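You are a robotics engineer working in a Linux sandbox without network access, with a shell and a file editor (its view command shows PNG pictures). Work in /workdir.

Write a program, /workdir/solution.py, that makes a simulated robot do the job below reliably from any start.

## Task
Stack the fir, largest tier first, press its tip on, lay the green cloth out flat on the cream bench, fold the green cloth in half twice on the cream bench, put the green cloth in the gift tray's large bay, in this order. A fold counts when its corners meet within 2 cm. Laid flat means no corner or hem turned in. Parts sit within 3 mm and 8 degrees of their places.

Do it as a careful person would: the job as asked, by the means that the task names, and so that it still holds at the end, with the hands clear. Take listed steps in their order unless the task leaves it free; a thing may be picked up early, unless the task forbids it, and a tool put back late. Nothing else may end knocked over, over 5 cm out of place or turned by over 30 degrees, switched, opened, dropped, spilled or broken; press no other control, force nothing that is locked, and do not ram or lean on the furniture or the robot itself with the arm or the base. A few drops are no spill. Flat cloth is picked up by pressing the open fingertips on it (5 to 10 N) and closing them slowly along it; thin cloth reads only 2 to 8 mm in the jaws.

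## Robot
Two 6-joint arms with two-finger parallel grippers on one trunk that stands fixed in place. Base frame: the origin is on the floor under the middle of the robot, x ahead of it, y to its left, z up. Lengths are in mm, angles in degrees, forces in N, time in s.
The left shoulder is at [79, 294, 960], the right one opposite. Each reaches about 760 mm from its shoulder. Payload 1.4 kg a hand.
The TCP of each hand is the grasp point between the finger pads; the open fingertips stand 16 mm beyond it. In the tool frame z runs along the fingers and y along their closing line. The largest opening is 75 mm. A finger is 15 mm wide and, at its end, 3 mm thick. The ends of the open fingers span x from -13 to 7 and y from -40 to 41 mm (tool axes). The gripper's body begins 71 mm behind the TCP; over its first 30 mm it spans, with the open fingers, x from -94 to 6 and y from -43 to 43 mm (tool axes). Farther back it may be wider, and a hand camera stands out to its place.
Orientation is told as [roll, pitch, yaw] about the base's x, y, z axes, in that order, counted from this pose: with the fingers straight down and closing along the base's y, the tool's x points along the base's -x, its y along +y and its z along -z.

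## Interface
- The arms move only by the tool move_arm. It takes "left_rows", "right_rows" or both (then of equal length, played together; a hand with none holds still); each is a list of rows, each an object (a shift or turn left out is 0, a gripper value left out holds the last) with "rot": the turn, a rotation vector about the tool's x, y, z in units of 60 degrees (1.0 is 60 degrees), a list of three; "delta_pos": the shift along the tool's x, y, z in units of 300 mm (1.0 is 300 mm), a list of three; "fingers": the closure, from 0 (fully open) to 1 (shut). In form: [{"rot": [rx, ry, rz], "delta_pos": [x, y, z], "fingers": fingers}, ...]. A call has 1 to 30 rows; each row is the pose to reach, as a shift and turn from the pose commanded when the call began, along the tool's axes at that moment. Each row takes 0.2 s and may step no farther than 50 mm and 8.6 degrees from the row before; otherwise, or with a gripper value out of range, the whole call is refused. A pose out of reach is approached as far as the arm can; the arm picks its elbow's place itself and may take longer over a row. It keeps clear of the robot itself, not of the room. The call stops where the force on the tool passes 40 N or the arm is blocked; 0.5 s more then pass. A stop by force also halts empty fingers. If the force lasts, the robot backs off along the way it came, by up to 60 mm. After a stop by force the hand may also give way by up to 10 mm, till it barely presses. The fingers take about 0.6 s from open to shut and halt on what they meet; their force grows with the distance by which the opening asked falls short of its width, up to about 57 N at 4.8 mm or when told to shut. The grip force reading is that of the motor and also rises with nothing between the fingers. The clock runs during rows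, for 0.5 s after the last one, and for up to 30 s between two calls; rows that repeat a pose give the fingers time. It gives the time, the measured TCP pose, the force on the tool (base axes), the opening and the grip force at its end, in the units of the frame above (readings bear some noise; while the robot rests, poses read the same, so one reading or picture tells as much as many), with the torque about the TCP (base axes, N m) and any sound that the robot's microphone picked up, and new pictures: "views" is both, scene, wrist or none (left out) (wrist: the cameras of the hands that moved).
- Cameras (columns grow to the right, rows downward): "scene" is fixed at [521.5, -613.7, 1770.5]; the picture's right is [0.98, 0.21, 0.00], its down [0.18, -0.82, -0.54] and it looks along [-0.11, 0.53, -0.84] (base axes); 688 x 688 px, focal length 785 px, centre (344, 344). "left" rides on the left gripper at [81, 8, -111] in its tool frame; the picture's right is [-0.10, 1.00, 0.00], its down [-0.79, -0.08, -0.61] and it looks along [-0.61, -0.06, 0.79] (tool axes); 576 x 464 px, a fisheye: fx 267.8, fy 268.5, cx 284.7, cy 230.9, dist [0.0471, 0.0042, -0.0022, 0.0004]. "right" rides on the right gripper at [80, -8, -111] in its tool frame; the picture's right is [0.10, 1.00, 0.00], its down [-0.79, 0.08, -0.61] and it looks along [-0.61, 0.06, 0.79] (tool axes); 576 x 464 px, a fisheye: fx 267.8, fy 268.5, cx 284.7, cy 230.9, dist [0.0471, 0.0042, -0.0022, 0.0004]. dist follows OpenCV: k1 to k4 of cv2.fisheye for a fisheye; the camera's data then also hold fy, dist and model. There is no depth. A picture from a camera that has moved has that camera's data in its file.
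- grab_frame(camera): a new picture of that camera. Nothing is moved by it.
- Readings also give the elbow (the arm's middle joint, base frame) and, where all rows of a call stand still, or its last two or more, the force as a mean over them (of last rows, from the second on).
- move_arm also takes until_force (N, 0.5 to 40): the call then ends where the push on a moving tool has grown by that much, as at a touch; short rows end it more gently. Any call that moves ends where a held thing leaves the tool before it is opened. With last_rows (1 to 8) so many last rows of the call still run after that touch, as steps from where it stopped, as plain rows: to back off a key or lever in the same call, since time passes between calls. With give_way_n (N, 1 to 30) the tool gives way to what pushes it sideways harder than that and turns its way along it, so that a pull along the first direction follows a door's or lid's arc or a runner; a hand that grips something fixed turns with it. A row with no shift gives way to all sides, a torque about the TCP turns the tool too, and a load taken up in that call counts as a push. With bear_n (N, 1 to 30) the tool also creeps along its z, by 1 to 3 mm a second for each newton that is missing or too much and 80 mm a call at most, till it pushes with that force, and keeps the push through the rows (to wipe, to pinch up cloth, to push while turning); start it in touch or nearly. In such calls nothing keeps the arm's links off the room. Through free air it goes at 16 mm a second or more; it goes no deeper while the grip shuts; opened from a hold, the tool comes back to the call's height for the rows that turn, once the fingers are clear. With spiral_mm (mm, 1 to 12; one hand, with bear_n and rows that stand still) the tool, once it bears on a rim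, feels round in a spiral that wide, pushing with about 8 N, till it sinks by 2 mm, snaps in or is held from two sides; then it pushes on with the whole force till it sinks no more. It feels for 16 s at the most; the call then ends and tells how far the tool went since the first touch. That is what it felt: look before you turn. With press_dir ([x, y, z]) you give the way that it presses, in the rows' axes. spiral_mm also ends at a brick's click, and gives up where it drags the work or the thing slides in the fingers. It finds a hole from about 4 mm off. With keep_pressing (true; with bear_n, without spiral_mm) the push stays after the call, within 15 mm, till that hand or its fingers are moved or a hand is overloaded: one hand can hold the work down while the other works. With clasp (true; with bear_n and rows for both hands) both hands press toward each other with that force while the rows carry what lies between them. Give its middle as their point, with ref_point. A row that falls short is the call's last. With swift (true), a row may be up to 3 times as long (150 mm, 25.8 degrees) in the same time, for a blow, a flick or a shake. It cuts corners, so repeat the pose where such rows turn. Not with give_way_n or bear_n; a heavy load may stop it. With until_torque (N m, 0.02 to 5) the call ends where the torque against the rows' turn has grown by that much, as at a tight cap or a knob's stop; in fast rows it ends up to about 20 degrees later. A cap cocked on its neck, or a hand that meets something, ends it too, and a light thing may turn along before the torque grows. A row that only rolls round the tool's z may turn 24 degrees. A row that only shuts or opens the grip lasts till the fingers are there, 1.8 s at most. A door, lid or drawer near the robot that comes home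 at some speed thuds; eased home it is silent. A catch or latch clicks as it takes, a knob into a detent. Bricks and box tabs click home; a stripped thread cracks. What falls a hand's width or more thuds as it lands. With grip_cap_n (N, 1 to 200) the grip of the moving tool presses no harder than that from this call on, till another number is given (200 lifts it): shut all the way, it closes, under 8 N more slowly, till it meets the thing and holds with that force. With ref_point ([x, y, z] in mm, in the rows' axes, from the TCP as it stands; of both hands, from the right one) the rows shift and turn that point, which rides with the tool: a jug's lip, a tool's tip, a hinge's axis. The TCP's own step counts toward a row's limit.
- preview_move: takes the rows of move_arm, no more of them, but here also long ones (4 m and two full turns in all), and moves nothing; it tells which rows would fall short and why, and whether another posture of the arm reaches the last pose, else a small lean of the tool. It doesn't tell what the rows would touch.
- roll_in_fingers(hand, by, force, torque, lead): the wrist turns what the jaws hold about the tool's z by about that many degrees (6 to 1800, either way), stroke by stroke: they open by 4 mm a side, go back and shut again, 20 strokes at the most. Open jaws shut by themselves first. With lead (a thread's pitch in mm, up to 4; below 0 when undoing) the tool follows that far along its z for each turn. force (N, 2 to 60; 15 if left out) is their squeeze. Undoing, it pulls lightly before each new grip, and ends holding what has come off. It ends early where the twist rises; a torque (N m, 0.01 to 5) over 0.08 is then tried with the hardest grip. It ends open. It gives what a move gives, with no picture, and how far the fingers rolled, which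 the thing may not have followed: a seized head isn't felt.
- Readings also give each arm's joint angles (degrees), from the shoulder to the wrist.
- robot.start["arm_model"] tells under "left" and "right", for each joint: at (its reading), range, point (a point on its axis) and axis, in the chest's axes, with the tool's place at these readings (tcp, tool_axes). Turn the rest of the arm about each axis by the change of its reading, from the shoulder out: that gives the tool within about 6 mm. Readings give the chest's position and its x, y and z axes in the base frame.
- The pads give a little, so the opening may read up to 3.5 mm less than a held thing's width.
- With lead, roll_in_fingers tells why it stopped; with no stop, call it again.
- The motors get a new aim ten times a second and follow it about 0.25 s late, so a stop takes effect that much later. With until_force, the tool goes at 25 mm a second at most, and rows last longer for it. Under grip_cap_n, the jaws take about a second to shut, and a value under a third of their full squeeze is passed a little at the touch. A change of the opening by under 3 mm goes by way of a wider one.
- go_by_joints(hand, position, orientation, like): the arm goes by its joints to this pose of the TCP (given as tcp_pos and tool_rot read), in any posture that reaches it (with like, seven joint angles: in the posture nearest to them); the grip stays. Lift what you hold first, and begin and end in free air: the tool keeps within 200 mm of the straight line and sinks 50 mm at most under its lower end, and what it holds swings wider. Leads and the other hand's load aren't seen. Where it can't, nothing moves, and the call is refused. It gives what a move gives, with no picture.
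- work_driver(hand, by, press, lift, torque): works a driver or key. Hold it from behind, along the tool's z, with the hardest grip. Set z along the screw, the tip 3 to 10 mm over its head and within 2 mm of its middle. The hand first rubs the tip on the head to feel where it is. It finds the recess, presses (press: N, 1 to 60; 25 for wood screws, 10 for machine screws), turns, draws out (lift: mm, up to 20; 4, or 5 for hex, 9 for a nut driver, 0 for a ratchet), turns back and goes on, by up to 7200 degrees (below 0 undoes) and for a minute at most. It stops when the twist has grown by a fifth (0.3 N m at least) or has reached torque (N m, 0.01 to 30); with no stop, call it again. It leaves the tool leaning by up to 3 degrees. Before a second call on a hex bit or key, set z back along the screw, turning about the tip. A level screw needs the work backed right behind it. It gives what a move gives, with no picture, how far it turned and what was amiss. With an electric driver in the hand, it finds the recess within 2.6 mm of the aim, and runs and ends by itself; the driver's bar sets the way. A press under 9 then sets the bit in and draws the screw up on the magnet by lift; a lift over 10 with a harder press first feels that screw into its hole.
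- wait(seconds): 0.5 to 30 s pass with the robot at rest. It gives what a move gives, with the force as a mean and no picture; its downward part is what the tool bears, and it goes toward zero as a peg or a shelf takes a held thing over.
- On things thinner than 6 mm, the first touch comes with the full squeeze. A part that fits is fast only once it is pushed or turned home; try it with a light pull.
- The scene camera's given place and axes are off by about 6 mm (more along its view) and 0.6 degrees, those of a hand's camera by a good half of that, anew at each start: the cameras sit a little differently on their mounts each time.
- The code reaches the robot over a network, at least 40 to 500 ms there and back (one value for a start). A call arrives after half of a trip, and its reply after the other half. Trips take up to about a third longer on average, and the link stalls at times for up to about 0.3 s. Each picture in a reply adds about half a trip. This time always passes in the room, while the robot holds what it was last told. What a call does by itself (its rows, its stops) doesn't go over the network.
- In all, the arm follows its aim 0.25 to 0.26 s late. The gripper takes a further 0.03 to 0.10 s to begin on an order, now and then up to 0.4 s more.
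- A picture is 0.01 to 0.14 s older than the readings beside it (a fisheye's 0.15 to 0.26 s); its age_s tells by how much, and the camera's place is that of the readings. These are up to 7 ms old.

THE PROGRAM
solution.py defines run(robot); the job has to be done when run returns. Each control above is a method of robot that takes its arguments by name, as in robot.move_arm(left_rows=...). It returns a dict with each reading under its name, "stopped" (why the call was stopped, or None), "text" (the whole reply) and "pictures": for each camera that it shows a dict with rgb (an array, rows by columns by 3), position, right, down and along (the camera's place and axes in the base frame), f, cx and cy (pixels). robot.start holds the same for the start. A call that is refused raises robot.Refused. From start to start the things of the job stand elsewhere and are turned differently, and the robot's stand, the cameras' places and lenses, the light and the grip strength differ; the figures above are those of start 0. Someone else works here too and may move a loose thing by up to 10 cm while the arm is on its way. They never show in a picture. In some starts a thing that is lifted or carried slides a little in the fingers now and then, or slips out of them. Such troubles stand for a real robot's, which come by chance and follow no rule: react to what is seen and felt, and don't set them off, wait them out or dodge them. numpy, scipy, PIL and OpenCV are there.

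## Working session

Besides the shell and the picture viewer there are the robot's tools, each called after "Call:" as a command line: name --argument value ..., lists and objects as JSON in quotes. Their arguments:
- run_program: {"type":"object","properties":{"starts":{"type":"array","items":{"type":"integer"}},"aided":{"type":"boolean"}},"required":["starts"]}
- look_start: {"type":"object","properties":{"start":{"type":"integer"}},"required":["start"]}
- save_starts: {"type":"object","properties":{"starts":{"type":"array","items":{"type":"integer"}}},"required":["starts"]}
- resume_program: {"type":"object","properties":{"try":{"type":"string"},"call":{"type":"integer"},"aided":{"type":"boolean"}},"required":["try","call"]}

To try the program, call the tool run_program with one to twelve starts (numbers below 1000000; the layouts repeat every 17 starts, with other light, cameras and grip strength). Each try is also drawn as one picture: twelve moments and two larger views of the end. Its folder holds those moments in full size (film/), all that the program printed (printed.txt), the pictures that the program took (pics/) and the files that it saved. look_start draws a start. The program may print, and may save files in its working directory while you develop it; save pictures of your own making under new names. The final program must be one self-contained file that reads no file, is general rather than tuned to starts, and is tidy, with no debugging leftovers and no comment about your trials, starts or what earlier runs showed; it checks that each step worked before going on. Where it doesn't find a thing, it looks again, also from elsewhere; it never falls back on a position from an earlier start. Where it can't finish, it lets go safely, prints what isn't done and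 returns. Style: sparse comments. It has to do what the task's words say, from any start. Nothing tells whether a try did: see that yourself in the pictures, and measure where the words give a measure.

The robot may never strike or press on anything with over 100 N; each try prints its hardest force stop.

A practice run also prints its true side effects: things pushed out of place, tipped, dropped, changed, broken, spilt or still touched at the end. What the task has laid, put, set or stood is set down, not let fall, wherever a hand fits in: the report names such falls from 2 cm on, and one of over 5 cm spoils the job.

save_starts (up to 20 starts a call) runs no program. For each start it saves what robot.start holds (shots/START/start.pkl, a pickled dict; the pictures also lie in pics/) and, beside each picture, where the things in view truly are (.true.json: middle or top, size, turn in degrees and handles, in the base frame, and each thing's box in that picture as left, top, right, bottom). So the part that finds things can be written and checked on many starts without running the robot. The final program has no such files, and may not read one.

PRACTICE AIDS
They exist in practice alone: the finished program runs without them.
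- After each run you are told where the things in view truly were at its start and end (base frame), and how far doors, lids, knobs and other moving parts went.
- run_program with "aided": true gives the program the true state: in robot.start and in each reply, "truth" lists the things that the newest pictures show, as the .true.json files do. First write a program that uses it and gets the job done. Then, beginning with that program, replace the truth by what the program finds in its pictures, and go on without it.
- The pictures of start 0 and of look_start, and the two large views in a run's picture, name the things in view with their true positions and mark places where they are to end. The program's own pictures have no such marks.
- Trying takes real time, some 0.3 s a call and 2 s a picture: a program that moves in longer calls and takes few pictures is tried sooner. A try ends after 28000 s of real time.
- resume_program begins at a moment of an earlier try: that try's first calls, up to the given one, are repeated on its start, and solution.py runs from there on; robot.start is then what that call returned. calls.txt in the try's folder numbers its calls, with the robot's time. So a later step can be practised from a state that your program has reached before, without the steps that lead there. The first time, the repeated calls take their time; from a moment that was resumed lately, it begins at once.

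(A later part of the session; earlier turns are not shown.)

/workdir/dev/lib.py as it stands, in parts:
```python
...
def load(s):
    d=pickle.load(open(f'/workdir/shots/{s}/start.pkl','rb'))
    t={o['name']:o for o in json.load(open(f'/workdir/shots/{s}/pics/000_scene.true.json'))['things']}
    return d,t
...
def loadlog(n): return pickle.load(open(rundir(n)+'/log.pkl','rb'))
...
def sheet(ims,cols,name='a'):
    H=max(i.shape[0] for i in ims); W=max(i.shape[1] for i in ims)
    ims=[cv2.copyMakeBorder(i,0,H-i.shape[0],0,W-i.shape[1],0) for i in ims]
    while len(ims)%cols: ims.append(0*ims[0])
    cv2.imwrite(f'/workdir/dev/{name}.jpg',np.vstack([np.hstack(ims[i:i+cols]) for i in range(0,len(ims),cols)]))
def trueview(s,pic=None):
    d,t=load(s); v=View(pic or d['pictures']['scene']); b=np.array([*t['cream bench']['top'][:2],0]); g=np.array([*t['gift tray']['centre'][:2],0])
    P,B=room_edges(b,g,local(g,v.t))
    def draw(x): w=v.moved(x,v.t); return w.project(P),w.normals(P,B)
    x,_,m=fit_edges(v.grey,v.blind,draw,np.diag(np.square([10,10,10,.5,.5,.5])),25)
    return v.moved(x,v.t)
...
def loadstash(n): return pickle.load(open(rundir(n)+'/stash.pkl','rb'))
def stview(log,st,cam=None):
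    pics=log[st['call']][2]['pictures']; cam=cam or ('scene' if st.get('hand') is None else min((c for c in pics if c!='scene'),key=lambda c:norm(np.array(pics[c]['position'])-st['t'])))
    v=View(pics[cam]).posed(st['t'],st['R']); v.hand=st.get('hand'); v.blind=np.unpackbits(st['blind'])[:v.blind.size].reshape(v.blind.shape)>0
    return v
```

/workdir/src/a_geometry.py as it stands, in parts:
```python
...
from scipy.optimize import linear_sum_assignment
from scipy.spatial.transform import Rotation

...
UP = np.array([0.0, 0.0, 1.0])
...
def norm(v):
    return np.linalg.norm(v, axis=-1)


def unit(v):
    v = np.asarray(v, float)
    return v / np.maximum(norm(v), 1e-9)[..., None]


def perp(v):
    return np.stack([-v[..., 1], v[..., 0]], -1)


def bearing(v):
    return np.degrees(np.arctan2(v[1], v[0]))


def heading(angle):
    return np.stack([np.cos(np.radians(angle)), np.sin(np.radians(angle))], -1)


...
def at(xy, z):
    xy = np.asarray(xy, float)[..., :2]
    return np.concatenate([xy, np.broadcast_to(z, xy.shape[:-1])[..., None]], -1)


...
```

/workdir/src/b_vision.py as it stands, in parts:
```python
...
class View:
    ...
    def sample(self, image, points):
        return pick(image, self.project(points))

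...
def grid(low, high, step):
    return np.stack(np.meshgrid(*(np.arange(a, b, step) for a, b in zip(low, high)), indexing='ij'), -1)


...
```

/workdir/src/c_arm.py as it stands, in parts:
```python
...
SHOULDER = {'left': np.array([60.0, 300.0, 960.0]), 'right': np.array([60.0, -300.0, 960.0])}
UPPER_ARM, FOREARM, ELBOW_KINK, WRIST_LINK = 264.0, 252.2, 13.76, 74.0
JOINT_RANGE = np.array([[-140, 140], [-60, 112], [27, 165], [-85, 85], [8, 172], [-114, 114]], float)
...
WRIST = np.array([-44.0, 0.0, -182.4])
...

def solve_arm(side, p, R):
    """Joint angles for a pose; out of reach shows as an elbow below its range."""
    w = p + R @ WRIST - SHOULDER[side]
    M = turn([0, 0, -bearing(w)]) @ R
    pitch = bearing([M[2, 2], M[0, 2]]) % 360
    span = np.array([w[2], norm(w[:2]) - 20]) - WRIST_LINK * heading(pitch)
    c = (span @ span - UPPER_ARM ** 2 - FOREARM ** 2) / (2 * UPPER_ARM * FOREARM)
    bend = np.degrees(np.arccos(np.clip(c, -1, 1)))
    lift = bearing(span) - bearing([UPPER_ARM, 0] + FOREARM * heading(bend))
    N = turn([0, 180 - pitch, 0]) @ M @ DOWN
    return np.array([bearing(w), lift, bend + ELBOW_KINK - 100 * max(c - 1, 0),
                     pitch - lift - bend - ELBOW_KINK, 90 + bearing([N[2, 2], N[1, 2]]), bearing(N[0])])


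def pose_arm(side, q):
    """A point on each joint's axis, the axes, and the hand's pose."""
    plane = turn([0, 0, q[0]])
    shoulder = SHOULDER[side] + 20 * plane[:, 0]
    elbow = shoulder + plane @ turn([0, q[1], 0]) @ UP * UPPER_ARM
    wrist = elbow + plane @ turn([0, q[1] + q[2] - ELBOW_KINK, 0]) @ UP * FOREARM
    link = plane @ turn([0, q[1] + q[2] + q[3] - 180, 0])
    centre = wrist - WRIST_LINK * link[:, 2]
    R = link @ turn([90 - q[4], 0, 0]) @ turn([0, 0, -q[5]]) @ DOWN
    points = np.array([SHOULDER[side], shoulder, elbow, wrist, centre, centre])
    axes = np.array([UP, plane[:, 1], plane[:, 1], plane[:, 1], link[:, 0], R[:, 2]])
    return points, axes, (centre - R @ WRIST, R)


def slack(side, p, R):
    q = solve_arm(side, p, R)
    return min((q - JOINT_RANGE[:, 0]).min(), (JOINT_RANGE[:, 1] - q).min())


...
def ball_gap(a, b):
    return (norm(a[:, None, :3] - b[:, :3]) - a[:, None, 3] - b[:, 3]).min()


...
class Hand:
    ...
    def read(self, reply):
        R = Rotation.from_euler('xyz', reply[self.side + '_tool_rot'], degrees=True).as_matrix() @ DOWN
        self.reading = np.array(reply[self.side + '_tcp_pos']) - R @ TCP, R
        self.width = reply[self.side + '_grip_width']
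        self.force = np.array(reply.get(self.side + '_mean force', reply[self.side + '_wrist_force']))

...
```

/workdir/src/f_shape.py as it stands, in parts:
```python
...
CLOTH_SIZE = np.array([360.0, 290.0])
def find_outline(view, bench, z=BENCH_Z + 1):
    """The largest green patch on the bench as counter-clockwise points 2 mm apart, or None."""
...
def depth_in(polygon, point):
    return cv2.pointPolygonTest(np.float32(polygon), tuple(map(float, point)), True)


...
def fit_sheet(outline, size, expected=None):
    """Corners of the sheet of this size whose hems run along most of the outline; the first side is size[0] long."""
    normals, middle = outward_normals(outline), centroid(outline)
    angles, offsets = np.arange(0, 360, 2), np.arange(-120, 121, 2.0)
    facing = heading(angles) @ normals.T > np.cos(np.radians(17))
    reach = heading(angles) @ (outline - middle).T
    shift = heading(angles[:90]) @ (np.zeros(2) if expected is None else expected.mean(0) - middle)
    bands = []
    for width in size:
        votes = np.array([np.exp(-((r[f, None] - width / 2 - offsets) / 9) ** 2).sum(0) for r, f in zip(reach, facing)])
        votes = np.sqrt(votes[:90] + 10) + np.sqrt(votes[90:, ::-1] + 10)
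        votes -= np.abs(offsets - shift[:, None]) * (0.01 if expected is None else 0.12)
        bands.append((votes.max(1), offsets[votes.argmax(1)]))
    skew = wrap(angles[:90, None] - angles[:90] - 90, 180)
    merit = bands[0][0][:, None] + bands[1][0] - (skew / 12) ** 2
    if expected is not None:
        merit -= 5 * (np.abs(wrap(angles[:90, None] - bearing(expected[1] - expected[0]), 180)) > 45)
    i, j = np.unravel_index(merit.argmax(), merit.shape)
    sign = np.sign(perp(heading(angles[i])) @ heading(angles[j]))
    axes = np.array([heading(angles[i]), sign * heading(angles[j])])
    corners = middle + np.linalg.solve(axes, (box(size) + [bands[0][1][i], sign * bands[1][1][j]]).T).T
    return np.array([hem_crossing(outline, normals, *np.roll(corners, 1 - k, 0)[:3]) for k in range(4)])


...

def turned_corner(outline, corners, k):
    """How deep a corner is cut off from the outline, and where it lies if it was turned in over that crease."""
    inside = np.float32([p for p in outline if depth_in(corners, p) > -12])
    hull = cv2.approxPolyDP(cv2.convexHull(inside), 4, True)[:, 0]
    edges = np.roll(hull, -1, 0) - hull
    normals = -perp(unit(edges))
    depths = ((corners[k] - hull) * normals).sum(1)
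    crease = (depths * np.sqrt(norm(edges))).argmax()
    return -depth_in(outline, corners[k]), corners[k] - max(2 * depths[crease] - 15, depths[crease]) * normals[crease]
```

```bash
cd /workdir/dev && for f in build.sh devtail.py lib.py film.py xlib.py x1.py t3.py; do echo "### $f"; cat $f; done; ls ../runs
```

```text
### build.sh
#!/bin/bash
cd /workdir
if [ "$1" = final ]; then cat src/[a-z]_*.py | grep -v '#dev$' > solution.py
else cat src/[a-z]_*.py "$@" dev/devtail.py > solution.py; fi
python3 -m py_compile solution.py && wc -l solution.py; date
### devtail.py

import pickle, time, traceback
np.set_printoptions(precision=1, suppress=True, linewidth=250, legacy='1.25')
def say(*a):
    import re
    print(re.sub(r'\[ ', '[', re.sub(r'(?<=\S) +', ' ', ' '.join(map(str, a)))), file=open('say.txt', 'a'))
KNOWN = ('stopped', 'text', 'time_s', 'chest', 'truth', 'pictures', 'left_', 'right_', 'left joints', 'right joints')
def trace(cell, hand, n, options):
    r = cell.reply
    extra = {k: v for k, v in r.items() if not k.startswith(KNOWN)}
    say('  .', len(cell.robot.log) - 1, hand.side[0], 't', r['time_s'], 'n', n, hand.pose[0], 'e', hand.reading[0] - hand.aim[0], 'F', hand.force, 'w', hand.width, r['stopped'] or '', extra or '')
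class Spy:
    def __init__(self, robot):
        self.robot, self.start, self.Refused = robot, robot.start, robot.Refused
        self.log = [('start', {}, robot.start)]; self.truth = {}; self.keep(robot.start); self.stash = []
    def keep(self, r):
        for o in r.get('truth') or []: self.truth[o['name']] = o
    def __getattr__(self, name):
        def call(**kw):
            r = getattr(self.robot, name)(**kw)
            self.log.append((name, kw, {**r, 'pictures': dict(r['pictures'])}))
            if r['pictures']: self.keep(r)
            return r
        return call
def stash(cell, tag, view=None, **kw):
    cell.robot.stash.append(dict(tag=tag, call=len(cell.robot.log) - 1, bench=cell.bench, tray=cell.tray, **({} if view is None else dict(t=view.t, R=view.R, blind=np.packbits(view.blind), hand=getattr(view, 'hand', None))), **kw))
def state(cell):
    return dict(t=cell.camera.t, R=cell.camera.R, bench=cell.bench, tray=cell.tray, post=cell.post, hands={h.side: dict(fixes=list(h.fixes), mount_errors=list(h.mount_errors), aim=h.aim, gap=h.gap) for h in cell.hands})
_run = globals().get('experiment') or run
def run(robot):
    spy = Spy(robot); t0 = time.process_time()
    try:
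        _run(spy)
    except Exception:
        say(traceback.format_exc()); print(traceback.format_exc()[-300:])
    finally:
        say('cpu', time.process_time() - t0)
        pickle.dump(spy.log, open('log.pkl', 'wb')); pickle.dump(spy.stash, open('stash.pkl', 'wb'))
### lib.py
import glob,pickle,json,sys,time
for _f in sorted(glob.glob('/workdir/src/[a-y]_*.py')): exec(compile(open(_f).read(),_f,'exec'))
np.set_printoptions(precision=1, suppress=True, linewidth=200)
def load(s):
    d=pickle.load(open(f'/workdir/shots/{s}/start.pkl','rb'))
    t={o['name']:o for o in json.load(open(f'/workdir/shots/{s}/pics/000_scene.true.json'))['things']}
    return d,t
def rundir(n): n=str(n).split(':'); return glob.glob(f'/workdir/runs/{int(n[0]):03d}_*'+(f'start{n[1]}' if n[1:] else ''))[0]
def loadlog(n): return pickle.load(open(rundir(n)+'/log.pkl','rb'))
def show(view,pts=(),scale=2,crop=None,gamma=1):
    im=cv2.resize((255*(view.rgb[...,::-1]/255)**gamma).astype(np.uint8),None,fx=scale,fy=scale,interpolation=cv2.INTER_CUBIC)
    for k,P in enumerate(pts):
        P=np.atleast_2d(P)
        for q in (view.project(P) if P.shape[-1]==3 else P): cv2.circle(im,tuple(np.int32((q+0.5)*scale)),1,[(0,0,255),(255,0,255),(0,255,255),(255,255,0)][k%4],-1)
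    if crop is not None: x0,y0,x1,y1=[int(scale*int(c)) for c in crop]; im=im[y0:y1,x0:x1]
    return im
def sheet(ims,cols,name='a'):
    H=max(i.shape[0] for i in ims); W=max(i.shape[1] for i in ims)
    ims=[cv2.copyMakeBorder(i,0,H-i.shape[0],0,W-i.shape[1],0) for i in ims]
    while len(ims)%cols: ims.append(0*ims[0])
    cv2.imwrite(f'/workdir/dev/{name}.jpg',np.vstack([np.hstack(ims[i:i+cols]) for i in range(0,len(ims),cols)]))
def trueview(s,pic=None):
    d,t=load(s); v=View(pic or d['pictures']['scene']); b=np.array([*t['cream bench']['top'][:2],0]); g=np.array([*t['gift tray']['centre'][:2],0])
    P,B=room_edges(b,g,local(g,v.t))
    def draw(x): w=v.moved(x,v.t); return w.project(P),w.normals(P,B)
    x,_,m=fit_edges(v.grey,v.blind,draw,np.diag(np.square([10,10,10,.5,.5,.5])),25)
    return v.moved(x,v.t)
VERB=[0]
def say(*a):
    if VERB[0]: print(*a)
def stash(*a,**k): pass
def trace(*a): pass
def loadstash(n): return pickle.load(open(rundir(n)+'/stash.pkl','rb'))
def stview(log,st,cam=None):
    pics=log[st['call']][2]['pictures']; cam=cam or ('scene' if st.get('hand') is None else min((c for c in pics if c!='scene'),key=lambda c:norm(np.array(pics[c]['position'])-st['t'])))
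    v=View(pics[cam]).posed(st['t'],st['R']); v.hand=st.get('hand'); v.blind=np.unpackbits(st['blind'])[:v.blind.size].reshape(v.blind.shape)>0
    return v
### film.py
from lib import *
# film.py size cols runs... [-t tags]
a=sys.argv[1:]; tags=None
if '-t' in a: tags=a[a.index('-t')+1].split(','); a=a[:a.index('-t')]
W=int(a[0]); ims=[]
for n in a[2:]:
    log=loadlog(n); k=0
    for st in loadstash(n):
        if 't' not in st or (st['tag'] in ('hover','sight') if tags is None else not any(st['tag'].startswith(t) for t in tags)): continue
        v=stview(log,st)
        if v.lens is None:
            c=np.mean(st['corners'],0) if 'corners' in st else st['centre']; h=st.get('half',270)
            P=at(grid(c-h,c+h,2*h/W)[:W,:W],742.)[::-1,::-1]
            im=np.uint8(np.clip(1.2*np.stack([v.sample(v.rgb[...,j],P) for j in (2,1,0)],-1),0,255)).copy()
            px=lambda q: np.int32(W-1-(np.asarray(q)[...,:2]-c+h)[...,::-1]*W/2/h)
            for nm,q in zip('ABCD',st.get('corners',[])): cv2.circle(im,tuple(px(q)),2,(0,0,255),-1); cv2.putText(im,nm,tuple(px(q)+3),0,.4,(0,0,255),1)
            for poly in st.get('polys',[]): cv2.polylines(im,[px(poly)],True,(255,0,255),1)
        else: im=cv2.resize(show(v,scale=1,crop=(130,70,440,380),gamma=.7),(W,W))
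        cv2.putText(im,f"{n} {st['tag']}",(3,12),0,.4,(255,0,0),1); ims.append(im); k+=1
    if k>int(a[1])/2:
        while len(ims)%int(a[1]): ims.append(0*ims[0])
sheet(ims,int(a[1]))
### xlib.py
CAMS = {0: [521.5, -613.7, 1770.5], 1: [372.6, -1211.0, 1659.7], 2: [624.9, -1571.3, 1806.6], 3: [464.9, -1012.9, 1949.3], 4: [541.3, 654.4, 1662.6], 5: [495.0, 741.3, 1519.6], 6: [213.9, -777.4, 1666.1], 7: [552.3, 870.9, 1549.3], 8: [58.1, 837.9, 1484.3], 9: [291.2, -887.2, 1470.5], 10: [572.0, 682.7, 1718.8], 11: [458.2, -754.1, 1652.9], 12: [675.0, 655.3, 1686.7], 13: [506.8, 692.4, 1680.7], 14: [335.0, -895.3, 1414.1], 15: [661.9, -830.5, 1424.7], 16: [613.0, 672.9, 1626.8]}
def start_no(robot):
    return min(CAMS, key=lambda s: norm(np.array(CAMS[s]) - robot.start['pictures']['scene']['position']))
def setup(robot, hands=('left', 'right')):
    cell = Cell(robot); cell.learn_room()
    g = robot.truth['gift tray']; tg = np.array([*g['centre'][:2], 0]); cell.W = lambda p: place(cell.tray, local(tg, p))
    cell.post = cell.W(np.array(tg[:2]) + [-115, 50])
    for h in hands: cell.warm_up(getattr(cell, h))
    return cell
def look(cell, tag, aside=True):
    if aside: view = cell.overlook(cell.bench_points())
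    else:
        cell.reply = {'pictures': {}}; view = View(cell.picture('scene')).posed(cell.camera.t, cell.camera.R)
    t = cell.robot.truth['green cloth']; P = cell.W(t['own_corners'])
    say('LOOK', tag, np.round(at(P, np.array(t['own_corners'])[:, 2])).astype(int).tolist(), t['lies_open'], t['top_z']); stash(cell, tag, view, corners=P)
    return P
def on_cloth(xy, z, R):
    return at(xy, z + 1) - lowest_corner(R) * [0.6 * (abs(R[2, 0]) > 0.05)] * [1, 1, 0] - lowest_corner(R) * UP, R
def jaws(cell, hand, stations, prefer=0):
    best = -1e9, None
    for flip in (90, -90):
        for lean in range(-25, 41, 5):
            poses = [on_cloth(xy, z, attitude(b + flip, lean)) for xy, z, b in stations]
            spare = min(slack(hand.side, *hand.as_read(*pose)) for pose in poses)
            room = min(cell.clearance(hand, *pose, 75, alone=True) for pose in poses)
            merit = 0.4 * min(spare, 12) + 5 * min(spare, 0) + min(room, 15) - 0.15 * abs(lean - prefer)
            if merit > best[0]: best = merit, [R for _, R in poses], flip, lean, spare, room
    say('jaws', hand.side, best[2:])
    return best[1]
def hover(cell, hand, xy, R, gap=75):
    cell.travel(hand, *on_cloth(xy, BENCH_Z + 55, R), gap, views='wrist')
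    stash(cell, 'hover', cell.glance(hand))
def pinch(cell, spots, gap, force, rows=6, shift=None):
    cell.follow({h: [(*on_cloth(xy, BENCH_Z + 35, R), gap)] for h, (xy, R) in spots.items()})
    aims = cell.press({h: on_cloth(xy, BENCH_Z, R) for h, (xy, R) in spots.items()}, force)
    cell.follow({h: [(*h.pushing(p + (0 if shift is None else t * at(shift[h], 0.)), R, force), gap * (1 - t)) for t in np.linspace(0, 1, rows + 1)[1:]] for h, (p, R) in aims.items()}, rest=1)
    say('PINCH', [h.width for h in spots])
def wrist(cell, hand, tag):
    view = hand.eye(cell.picture(hand.side)); view.hand = hand.pose; stash(cell, tag, view)
### x1.py
def experiment(robot):
    v = {4: 0, 5: 1, 8: 2, 10: 3, 13: 4, 6: 5}[start_no(robot)]
    cell = setup(robot, ('left', 'right') if v == 1 else ('left',)); L, Rt = cell.left, cell.right
    for k in (3, 1):
        P = look(cell, 'before'); A, B, C, D = P
        if k == 3: b0 = bearing(A - C)
        goal = C + (290 * heading(b0 - 42) if k == 3 else 360 * heading(b0 + 48))
        u = unit(goal - P[k]); b = bearing(u)
        bis = b if k == 3 else b0 + 47
        if v in (0, 1):
            s = P[k] + 16 * heading(bis); e = goal + 15 * u
            R0, R1 = jaws(cell, L, [(s, 740., b + 90), (e, 740., b + 90)], 10)
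            if v == 1 and k == 3:
                a = C + 130 * heading(b0 + 48) + 20 * heading(b0 - 42)
                Ra, = jaws(cell, Rt, [(a, 740., 130)], 25)
                hover(cell, Rt, a, Ra, 40); cell.press({Rt: on_cloth(a, 740., Ra)}, 10)
            hover(cell, L, s, R0, 0)
            z = cell.press({L: on_cloth(s, 740., R0)}, 3)[L][0][2] - on_cloth(s, 0., R0)[0][2]
            cell.glide(L, *L.pushing(*on_cloth((s + e) / 2, z, R0), 3), step=8, views='wrist'); wrist(cell, L, 'half'); look(cell, 'half', False)
            cell.glide(L, *L.pushing(*on_cloth(e, z, R0), 3), step=8, views='wrist'); wrist(cell, L, 'end')
        else:
            gap, inset, ang, force = {2: (50, 16, 0, 5), 3: (70, 23, 0, 5), 4: (50, 36, 90, 5), 5: (50, 22, 0, 3)}[v]
            s = P[k] + inset * heading(bis); e = goal - (30 if ang else inset + gap / 2 - 8) * u
            R0, R1 = jaws(cell, L, [(s, 740., bis + ang), (e, 745., 2 * b - bis + ang)], 0)
            hover(cell, L, s, R0)
            pinch(cell, {L: (s, R0)}, gap, force, shift={L: -heading(bis) * gap / 2} if v == 5 else None)
            cell.glide(L, *on_cloth(s + 20 * u, 780., R0), step=12, rest=1, views='wrist'); wrist(cell, L, 'lift'); look(cell, 'lift', False)
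            cell.follow({L: [on_cloth(0.3 * s + 0.7 * e, 785., R1), on_cloth(e, 748., R1)]}, step=12, rest=1, views='wrist'); wrist(cell, L, 'end')
            cell.grip(L, 50)
        cell.glide(L, *on_cloth(e + 20 * u, 800., R1), step=15)
    look(cell, 'after')
### t3.py
from lib import *
ims=[]
def go(v,b,T,tag):
    t0=time.time(); o=find_outline(v,b); c=fit_sheet(o,CLOTH_SIZE); F=[turned_corner(o,c,k) for k in range(4)]
    out=[]
    for n,t in zip('ABCD',T):
        k=int(np.argmin([norm(f[1]-t) for f in F])); u=unit(c[k]-c.mean(0)); e=F[k][1]-t; out.append(f'{n} d{F[k][0]:.0f} e({e@u:.0f},{e@perp(u):.0f})')
    print(tag,*out,np.round(norm(c-np.roll(c,-1,0))),round(time.time()-t0,1))
    m=c.mean(0); h=270;W=270; P=at(grid(m-h,m+h,2*h/W)[:W,:W],742.)[::-1,::-1]
    im=np.uint8(np.stack([v.sample(v.rgb[...,j],P) for j in (2,1,0)],-1)).copy(); px=lambda q: np.int32(W-1-(np.asarray(q)[...,:2]-m+h)[...,::-1]*W/2/h)
    cv2.polylines(im,[px(c)],True,(255,0,255),1); cv2.polylines(im,[px(o)],True,(255,255,0),1)
    for f in F: cv2.circle(im,tuple(px(f[1])),3,(255,0,0),1)
    for t in T: cv2.circle(im,tuple(px(t)),2,(0,0,255),-1)
    ims.append(im)
for s in (3,4,5,7,8,10,12,13,15,16):
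    d,t=load(s); go(trueview(s),np.array([*t['cream bench']['top'][:2],0]),np.array(t['green cloth']['own_corners'])[:,:2],s)
for n in ('10:4','10:5','10:13','10:6'):
    log=loadlog(n)
    for st in [st for st in loadstash(n) if st['tag'] in('before','after')][slice(0,1) if n=='10:6' else slice(1,None)]: go(stview(log,st),st['bench'],st['corners'],n)
sheet(ims[2:],5)
002_start0
003_start0
004_start0
005_start0
006_start0
007_start15
007_start16
007_start7
008_start15
008_start16
008_start7
009_start1
009_start10
009_start2
009_start3
009_start33
009_start4
009_start5
009_start6
009_start8
009_start9
010_start10
010_start13
010_start4
010_start5
010_start6
010_start8
```

View /workdir/start0/pics/000_scene.png

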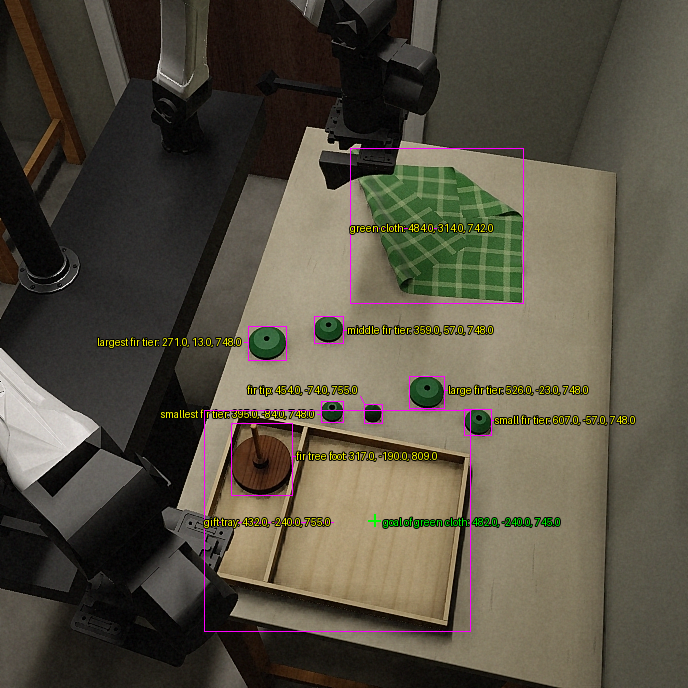

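```bash
cd /workdir/dev && python3 film.py 330 5 10:5 10:4 -t before,half,after,end && python3 - <<'E'
from lib import *
for s in range(17):
    d,t=load(s); c=t['green cloth']
    print(s,np.round(t['cream bench']['top'][:2]),np.round(np.array(c['own_corners'])[:,:2]).astype(int).tolist(), round(bearing(np.array(c['own_corners'][0])-c['own_corners'][2])))
print(c)
E
```

```text
0 [507.  55.] [[339, 469], [555, 278], [652, 175], [537, 334]] 137
1 [457. -45.] [[288, 251], [550, 129], [672, 55], [516, 178]] 153
2 [557. -45.] [[338, 290], [597, 162], [717, 88], [563, 213]] 152
3 [557. -95.] [[334, 189], [617, 135], [753, 97], [573, 173]] 168
4 [457. -45.] [[277, 347], [506, 171], [609, 76], [483, 227]] 141
5 [457. -95.] [[284, 326], [481, 115], [568, 4], [464, 179]] 131
6 [457. -95.] [[197, 222], [466, 116], [591, 53], [427, 164]] 157
7 [557.  55.] [[353, 448], [595, 290], [705, 203], [567, 345]] 145
8 [457.   5.] [[271, 347], [514, 191], [626, 105], [486, 245]] 146
9 [507.   5.] [[297, 351], [538, 192], [648, 104], [511, 246]] 145
10 [457.  55.] [[229, 348], [507, 268], [638, 217], [465, 310]] 162
11 [507.   5.] [[328, 344], [593, 229], [717, 161], [556, 278]] 155
12 [507.   5.] [[281, 335], [537, 201], [656, 125], [504, 253]] 151
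13 [457.   5.] [[210, 365], [454, 210], [566, 125], [426, 264]] 146
14 [507.   5.] [[320, 371], [526, 168], [617, 61], [509, 228]] 134
15 [557.  55.] [[352, 344], [623, 245], [750, 185], [583, 292]] 158
16 [457. -45.] [[269, 287], [523, 149], [640, 70], [491, 201]] 150
{'name': 'green cloth', 'centre': [446.0, 168.0, 742.0], 'corners': [[451.0, 8.0, 751.0], [640.0, 70.0, 741.0], [562.0, 254.0, 741.0], [254.0, 258.0, 754.0]], 'top_z': 758.0, 'own_corners': [[269.0, 287.0, 741.0], [523.0, 149.0, 742.0], [640.0, 70.0, 741.0], [491.0, 201.0, 741.0]], 'lies_open': 0.64, 'box': [169, 300, 463, 460]}
```

View /workdir/dev/a.jpg

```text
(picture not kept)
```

```bash
cd /workdir && python3 - <<'E'
import re
p='src/a_geometry.py'; s=open(p).read()
s=s.replace("""    return np.degrees(np.arctan2(v[1], v[0]))""","""    v = np.asarray(v)
    return np.degrees(np.arctan2(v[..., 1], v[..., 0]))""")
s=s.replace("from scipy.spatial.transform","from scipy.spatial.distance import cdist\nfrom scipy.spatial.transform")
s=s.replace("def perp(v):","def dot(a, b):\n    return (a * b).sum(-1)\n\n\ndef perp(v):")
open(p,'w').write(s)
p='src/c_arm.py'; s=open(p).read()
a=s.index('def solve_arm'); b=s.index('def pose_arm')
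s=s[:a]+'''def solve_arm(side, p, R):
    """Joint angles for poses; out of reach shows as an elbow below its range."""
    x, y, z = np.moveaxis(R, -1, 0)
    w = p + R @ WRIST - SHOULDER[side]
    out = at(unit(w[..., :2]), 0.0)
    pitch = np.degrees(np.arctan2(dot(z, out), z[..., 2])) % 360
    link = heading(pitch)
    span = np.stack([w[..., 2], norm(w[..., :2]) - 20], -1) - WRIST_LINK * link
    c = (dot(span, span) - UPPER_ARM ** 2 - FOREARM ** 2) / (2 * UPPER_ARM * FOREARM)
    bend = np.degrees(np.arccos(np.clip(c, -1, 1)))
    lift = bearing(span) - bearing([UPPER_ARM, 0] + FOREARM * heading(bend))
    axis = link[..., 1:] * UP - link[..., :1] * out
    return np.stack([bearing(w), lift, bend + ELBOW_KINK - 100 * np.maximum(c - 1, 0), pitch - lift - bend - ELBOW_KINK,
                     np.degrees(np.arccos(dot(z[..., :2], perp(out)))),
                     np.degrees(np.arctan2(dot(y, axis), -dot(x, axis)))], -1)


'''+s[b:]
s=s.replace("    return min((q - JOINT_RANGE[:, 0]).min(), (JOINT_RANGE[:, 1] - q).min())","    return np.minimum(q - JOINT_RANGE[:, 0], JOINT_RANGE[:, 1] - q).min(-1)")
s=s.replace("    return (norm(a[:, None, :3] - b[:, :3]) - a[:, None, 3] - b[:, 3]).min()","    return (cdist(a[:, :3], b[:, :3]) - a[:, None, 3] - b[:, 3]).min()")
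open(p,'w').write(s)

p='src/f_shape.py'; s=open(p).read()
s=s.replace("(skew / 12) ** 2","(skew / 5) ** 2")
s=s[:s.index('def turned_corner')]+'''class Flap:
    """A corner that is missing from the outline, taken to be turned in over a straight crease."""

    def __init__(self, sheet, k):
        self.corner = sheet.corners[k]
        self.inward = unit(unit(sheet.corners[k - 1] - self.corner) + unit(sheet.corners[k - 3] - self.corner))
        normals = heading(bearing(-self.inward) + np.arange(-45, 46, 3))
        depths = self.corner @ normals.T - (sheet.inner @ normals.T).max(0)
        self.depth, self.normal = depths.max(), normals[depths.argmax()]

    def mirror(self, point):
        """Where a point of the flat sheet lies now, and the reverse."""
        return point - 2 * ((point - self.corner) @ self.normal + self.depth) * self.normal


class Sheet:
    """The cloth as it lies: its outline, and the corners that it would have if it lay flat."""

    def __init__(self, outline, size, expected=None):
        self.outline, self.size = outline, size
        self.corners = fit_sheet(outline, size, expected)
        c = self.corners
        self.frame = np.array([*c.mean(0), bearing(c[1] + c[2] - c[0] - c[3])])
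        self.inner = np.array([p for p in outline if depth_in(c, p) > -12] + [self.frame[:2]])
        self.flaps = sorted((Flap(self, k) for k in range(4)), key=lambda flap: -flap.depth)

    def bare(self, point):
        """How far a point is within the part of the cloth that no flap covers."""
        return min([depth_in(self.outline, point)]
                   + [-depth_in(self.corners, flap.mirror(point)) for flap in self.flaps if flap.depth > 15])


'''
open(p,'w').write(s)
E
cat > dev/t3.py <<'E'
from lib import *
q=np.array([20,30,70,40,80,33.]); print(solve_arm('left',*pose_arm('left',q)[2]))
ims=[]
def go(v,b,T,tag,exp=None):
    t0=time.time(); o=find_outline(v,b); S=Sheet(o,CLOTH_SIZE,exp); c=S.corners
    out=[]
    for n,t in zip('ABCD',T):
        f=min(S.flaps,key=lambda f:norm(f.mirror(f.corner)-t)); e=f.mirror(f.corner)-t; out.append(f'{n} d{f.depth:.0f} e({e@f.normal:.0f},{e@perp(f.normal):.0f})')
    print(tag,*out,np.round(norm(c-np.roll(c,-1,0))),round(time.time()-t0,1))
    m=c.mean(0); h=270;W=220; P=at(grid(m-h,m+h,2*h/W)[:W,:W],742.)[::-1,::-1]
    im=np.uint8(np.stack([v.sample(v.rgb[...,j],P) for j in (2,1,0)],-1)).copy(); px=lambda q: np.int32(W-1-(np.asarray(q)[...,:2]-m+h)[...,::-1]*W/2/h)
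    cv2.polylines(im,[px(c)],True,(255,0,255),1); cv2.polylines(im,[px(o)],True,(255,255,0),1)
    for f in S.flaps: cv2.circle(im,tuple(px(f.mirror(f.corner))),3,(255,0,0),1)
    for t in T: cv2.circle(im,tuple(px(t)),2,(0,0,255),-1)
    ims.append(im); return c
for s in (3,4,5,7,8,10,12,13,15,16):
    d,t=load(s); go(trueview(s),np.array([*t['cream bench']['top'][:2],0]),np.array(t['green cloth']['own_corners'])[:,:2],s)
for n in ('10:4','10:5','10:13','10:6'):
    log=loadlog(n); c=None
    for st in [st for st in loadstash(n) if st['tag'] in('before','after')][:2 if n!='10:4' else 3]: c=go(stview(log,st),st['bench'],st['corners'],n,c)
sheet(ims[1:],6)
E
cd dev && python3 t3.py
```

```text
[20. 30. 70. 40. 80. 33.]
3 A d48 e(-23,36) B d152 e(-11,-6) C d3 e(-4,1) D d79 e(6,-5) [359. 291. 362. 288.] 0.2
4 A d48 e(-18,37) B d146 e(5,8) C d1 e(-2,-0) D d84 e(-10,-6) [358. 289. 366. 291.] 0.2
5 A d45 e(-15,37) B d145 e(6,10) C d2 e(-4,0) D d83 e(-10,-13) [358. 288. 363. 292.] 0.2
7 A d45 e(-15,37) B d145 e(7,9) C d2 e(-3,0) D d84 e(-10,-7) [358. 289. 364. 292.] 0.2
8 A d47 e(-20,39) B d151 e(-4,12) C d2 e(-6,1) D d86 e(-12,-6) [360. 290. 362. 292.] 0.2
10 A d42 e(-11,39) B d148 e(4,-4) C d2 e(-4,-1) D d87 e(-12,-6) [360. 290. 362. 290.] 0.2
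12 A d39 e(-8,39) B d146 e(6,-3) C d2 e(-3,-0) D d86 e(-11,-8) [360. 290. 360. 291.] 0.2
13 A d43 e(-12,39) B d147 e(3,11) C d2 e(-4,-0) D d86 e(-12,-6) [360. 291. 362. 291.] 0.2
15 A d52 e(-26,37) B d154 e(-16,8) C d3 e(-5,2) D d72 e(17,10) [357. 293. 365. 289.] 0.2
16 A d43 e(-11,37) B d145 e(8,10) C d1 e(-3,-0) D d84 e(-11,-7) [360. 289. 364. 291.] 0.2
10:4 A d43 e(-12,39) B d148 e(3,12) C d1 e(-3,-0) D d86 e(-12,-6) [359. 291. 362. 291.] 0.2
10:4 A d131 e(-159,103) B d231 e(-22,-27) C d231 e(15,-162) D d231 e(-12,39) [360. 290. 360. 290.] 0.2
10:4 A d57 e(-4,27) B d91 e(-19,-19) C d2 e(-5,-0) D d82 e(-7,-3) [366. 288. 357. 290.] 0.2
10:5 A d45 e(-15,36) B d145 e(6,9) C d2 e(-5,0) D d83 e(-9,-11) [358. 288. 363. 292.] 0.2
10:5 A d63 e(-30,41) B d161 e(-9,15) C d-0 e(-3,-4) D d14 e(-21,-1) [368. 302. 361. 278.] 0.2
10:13 A d42 e(-10,39) B d148 e(4,11) C d2 e(-5,-1) D d86 e(-12,-5) [360. 291. 363. 291.] 0.2
10:13 A d58 e(-25,37) B d145 e(6,18) C d2 e(-5,-1) D d72 e(-18,-26) [360. 283. 370. 294.] 0.1
10:6 A d53 e(-27,38) B d154 e(-14,7) C d3 e(-5,2) D d80 e(3,2) [358. 294. 366. 287.] 0.2
10:6 A d135 e(-111,39) B d229 e(-84,-41) C d0 e(-2,-80) D d50 e(17,20) [365. 295. 366. 289.] 0.2
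```

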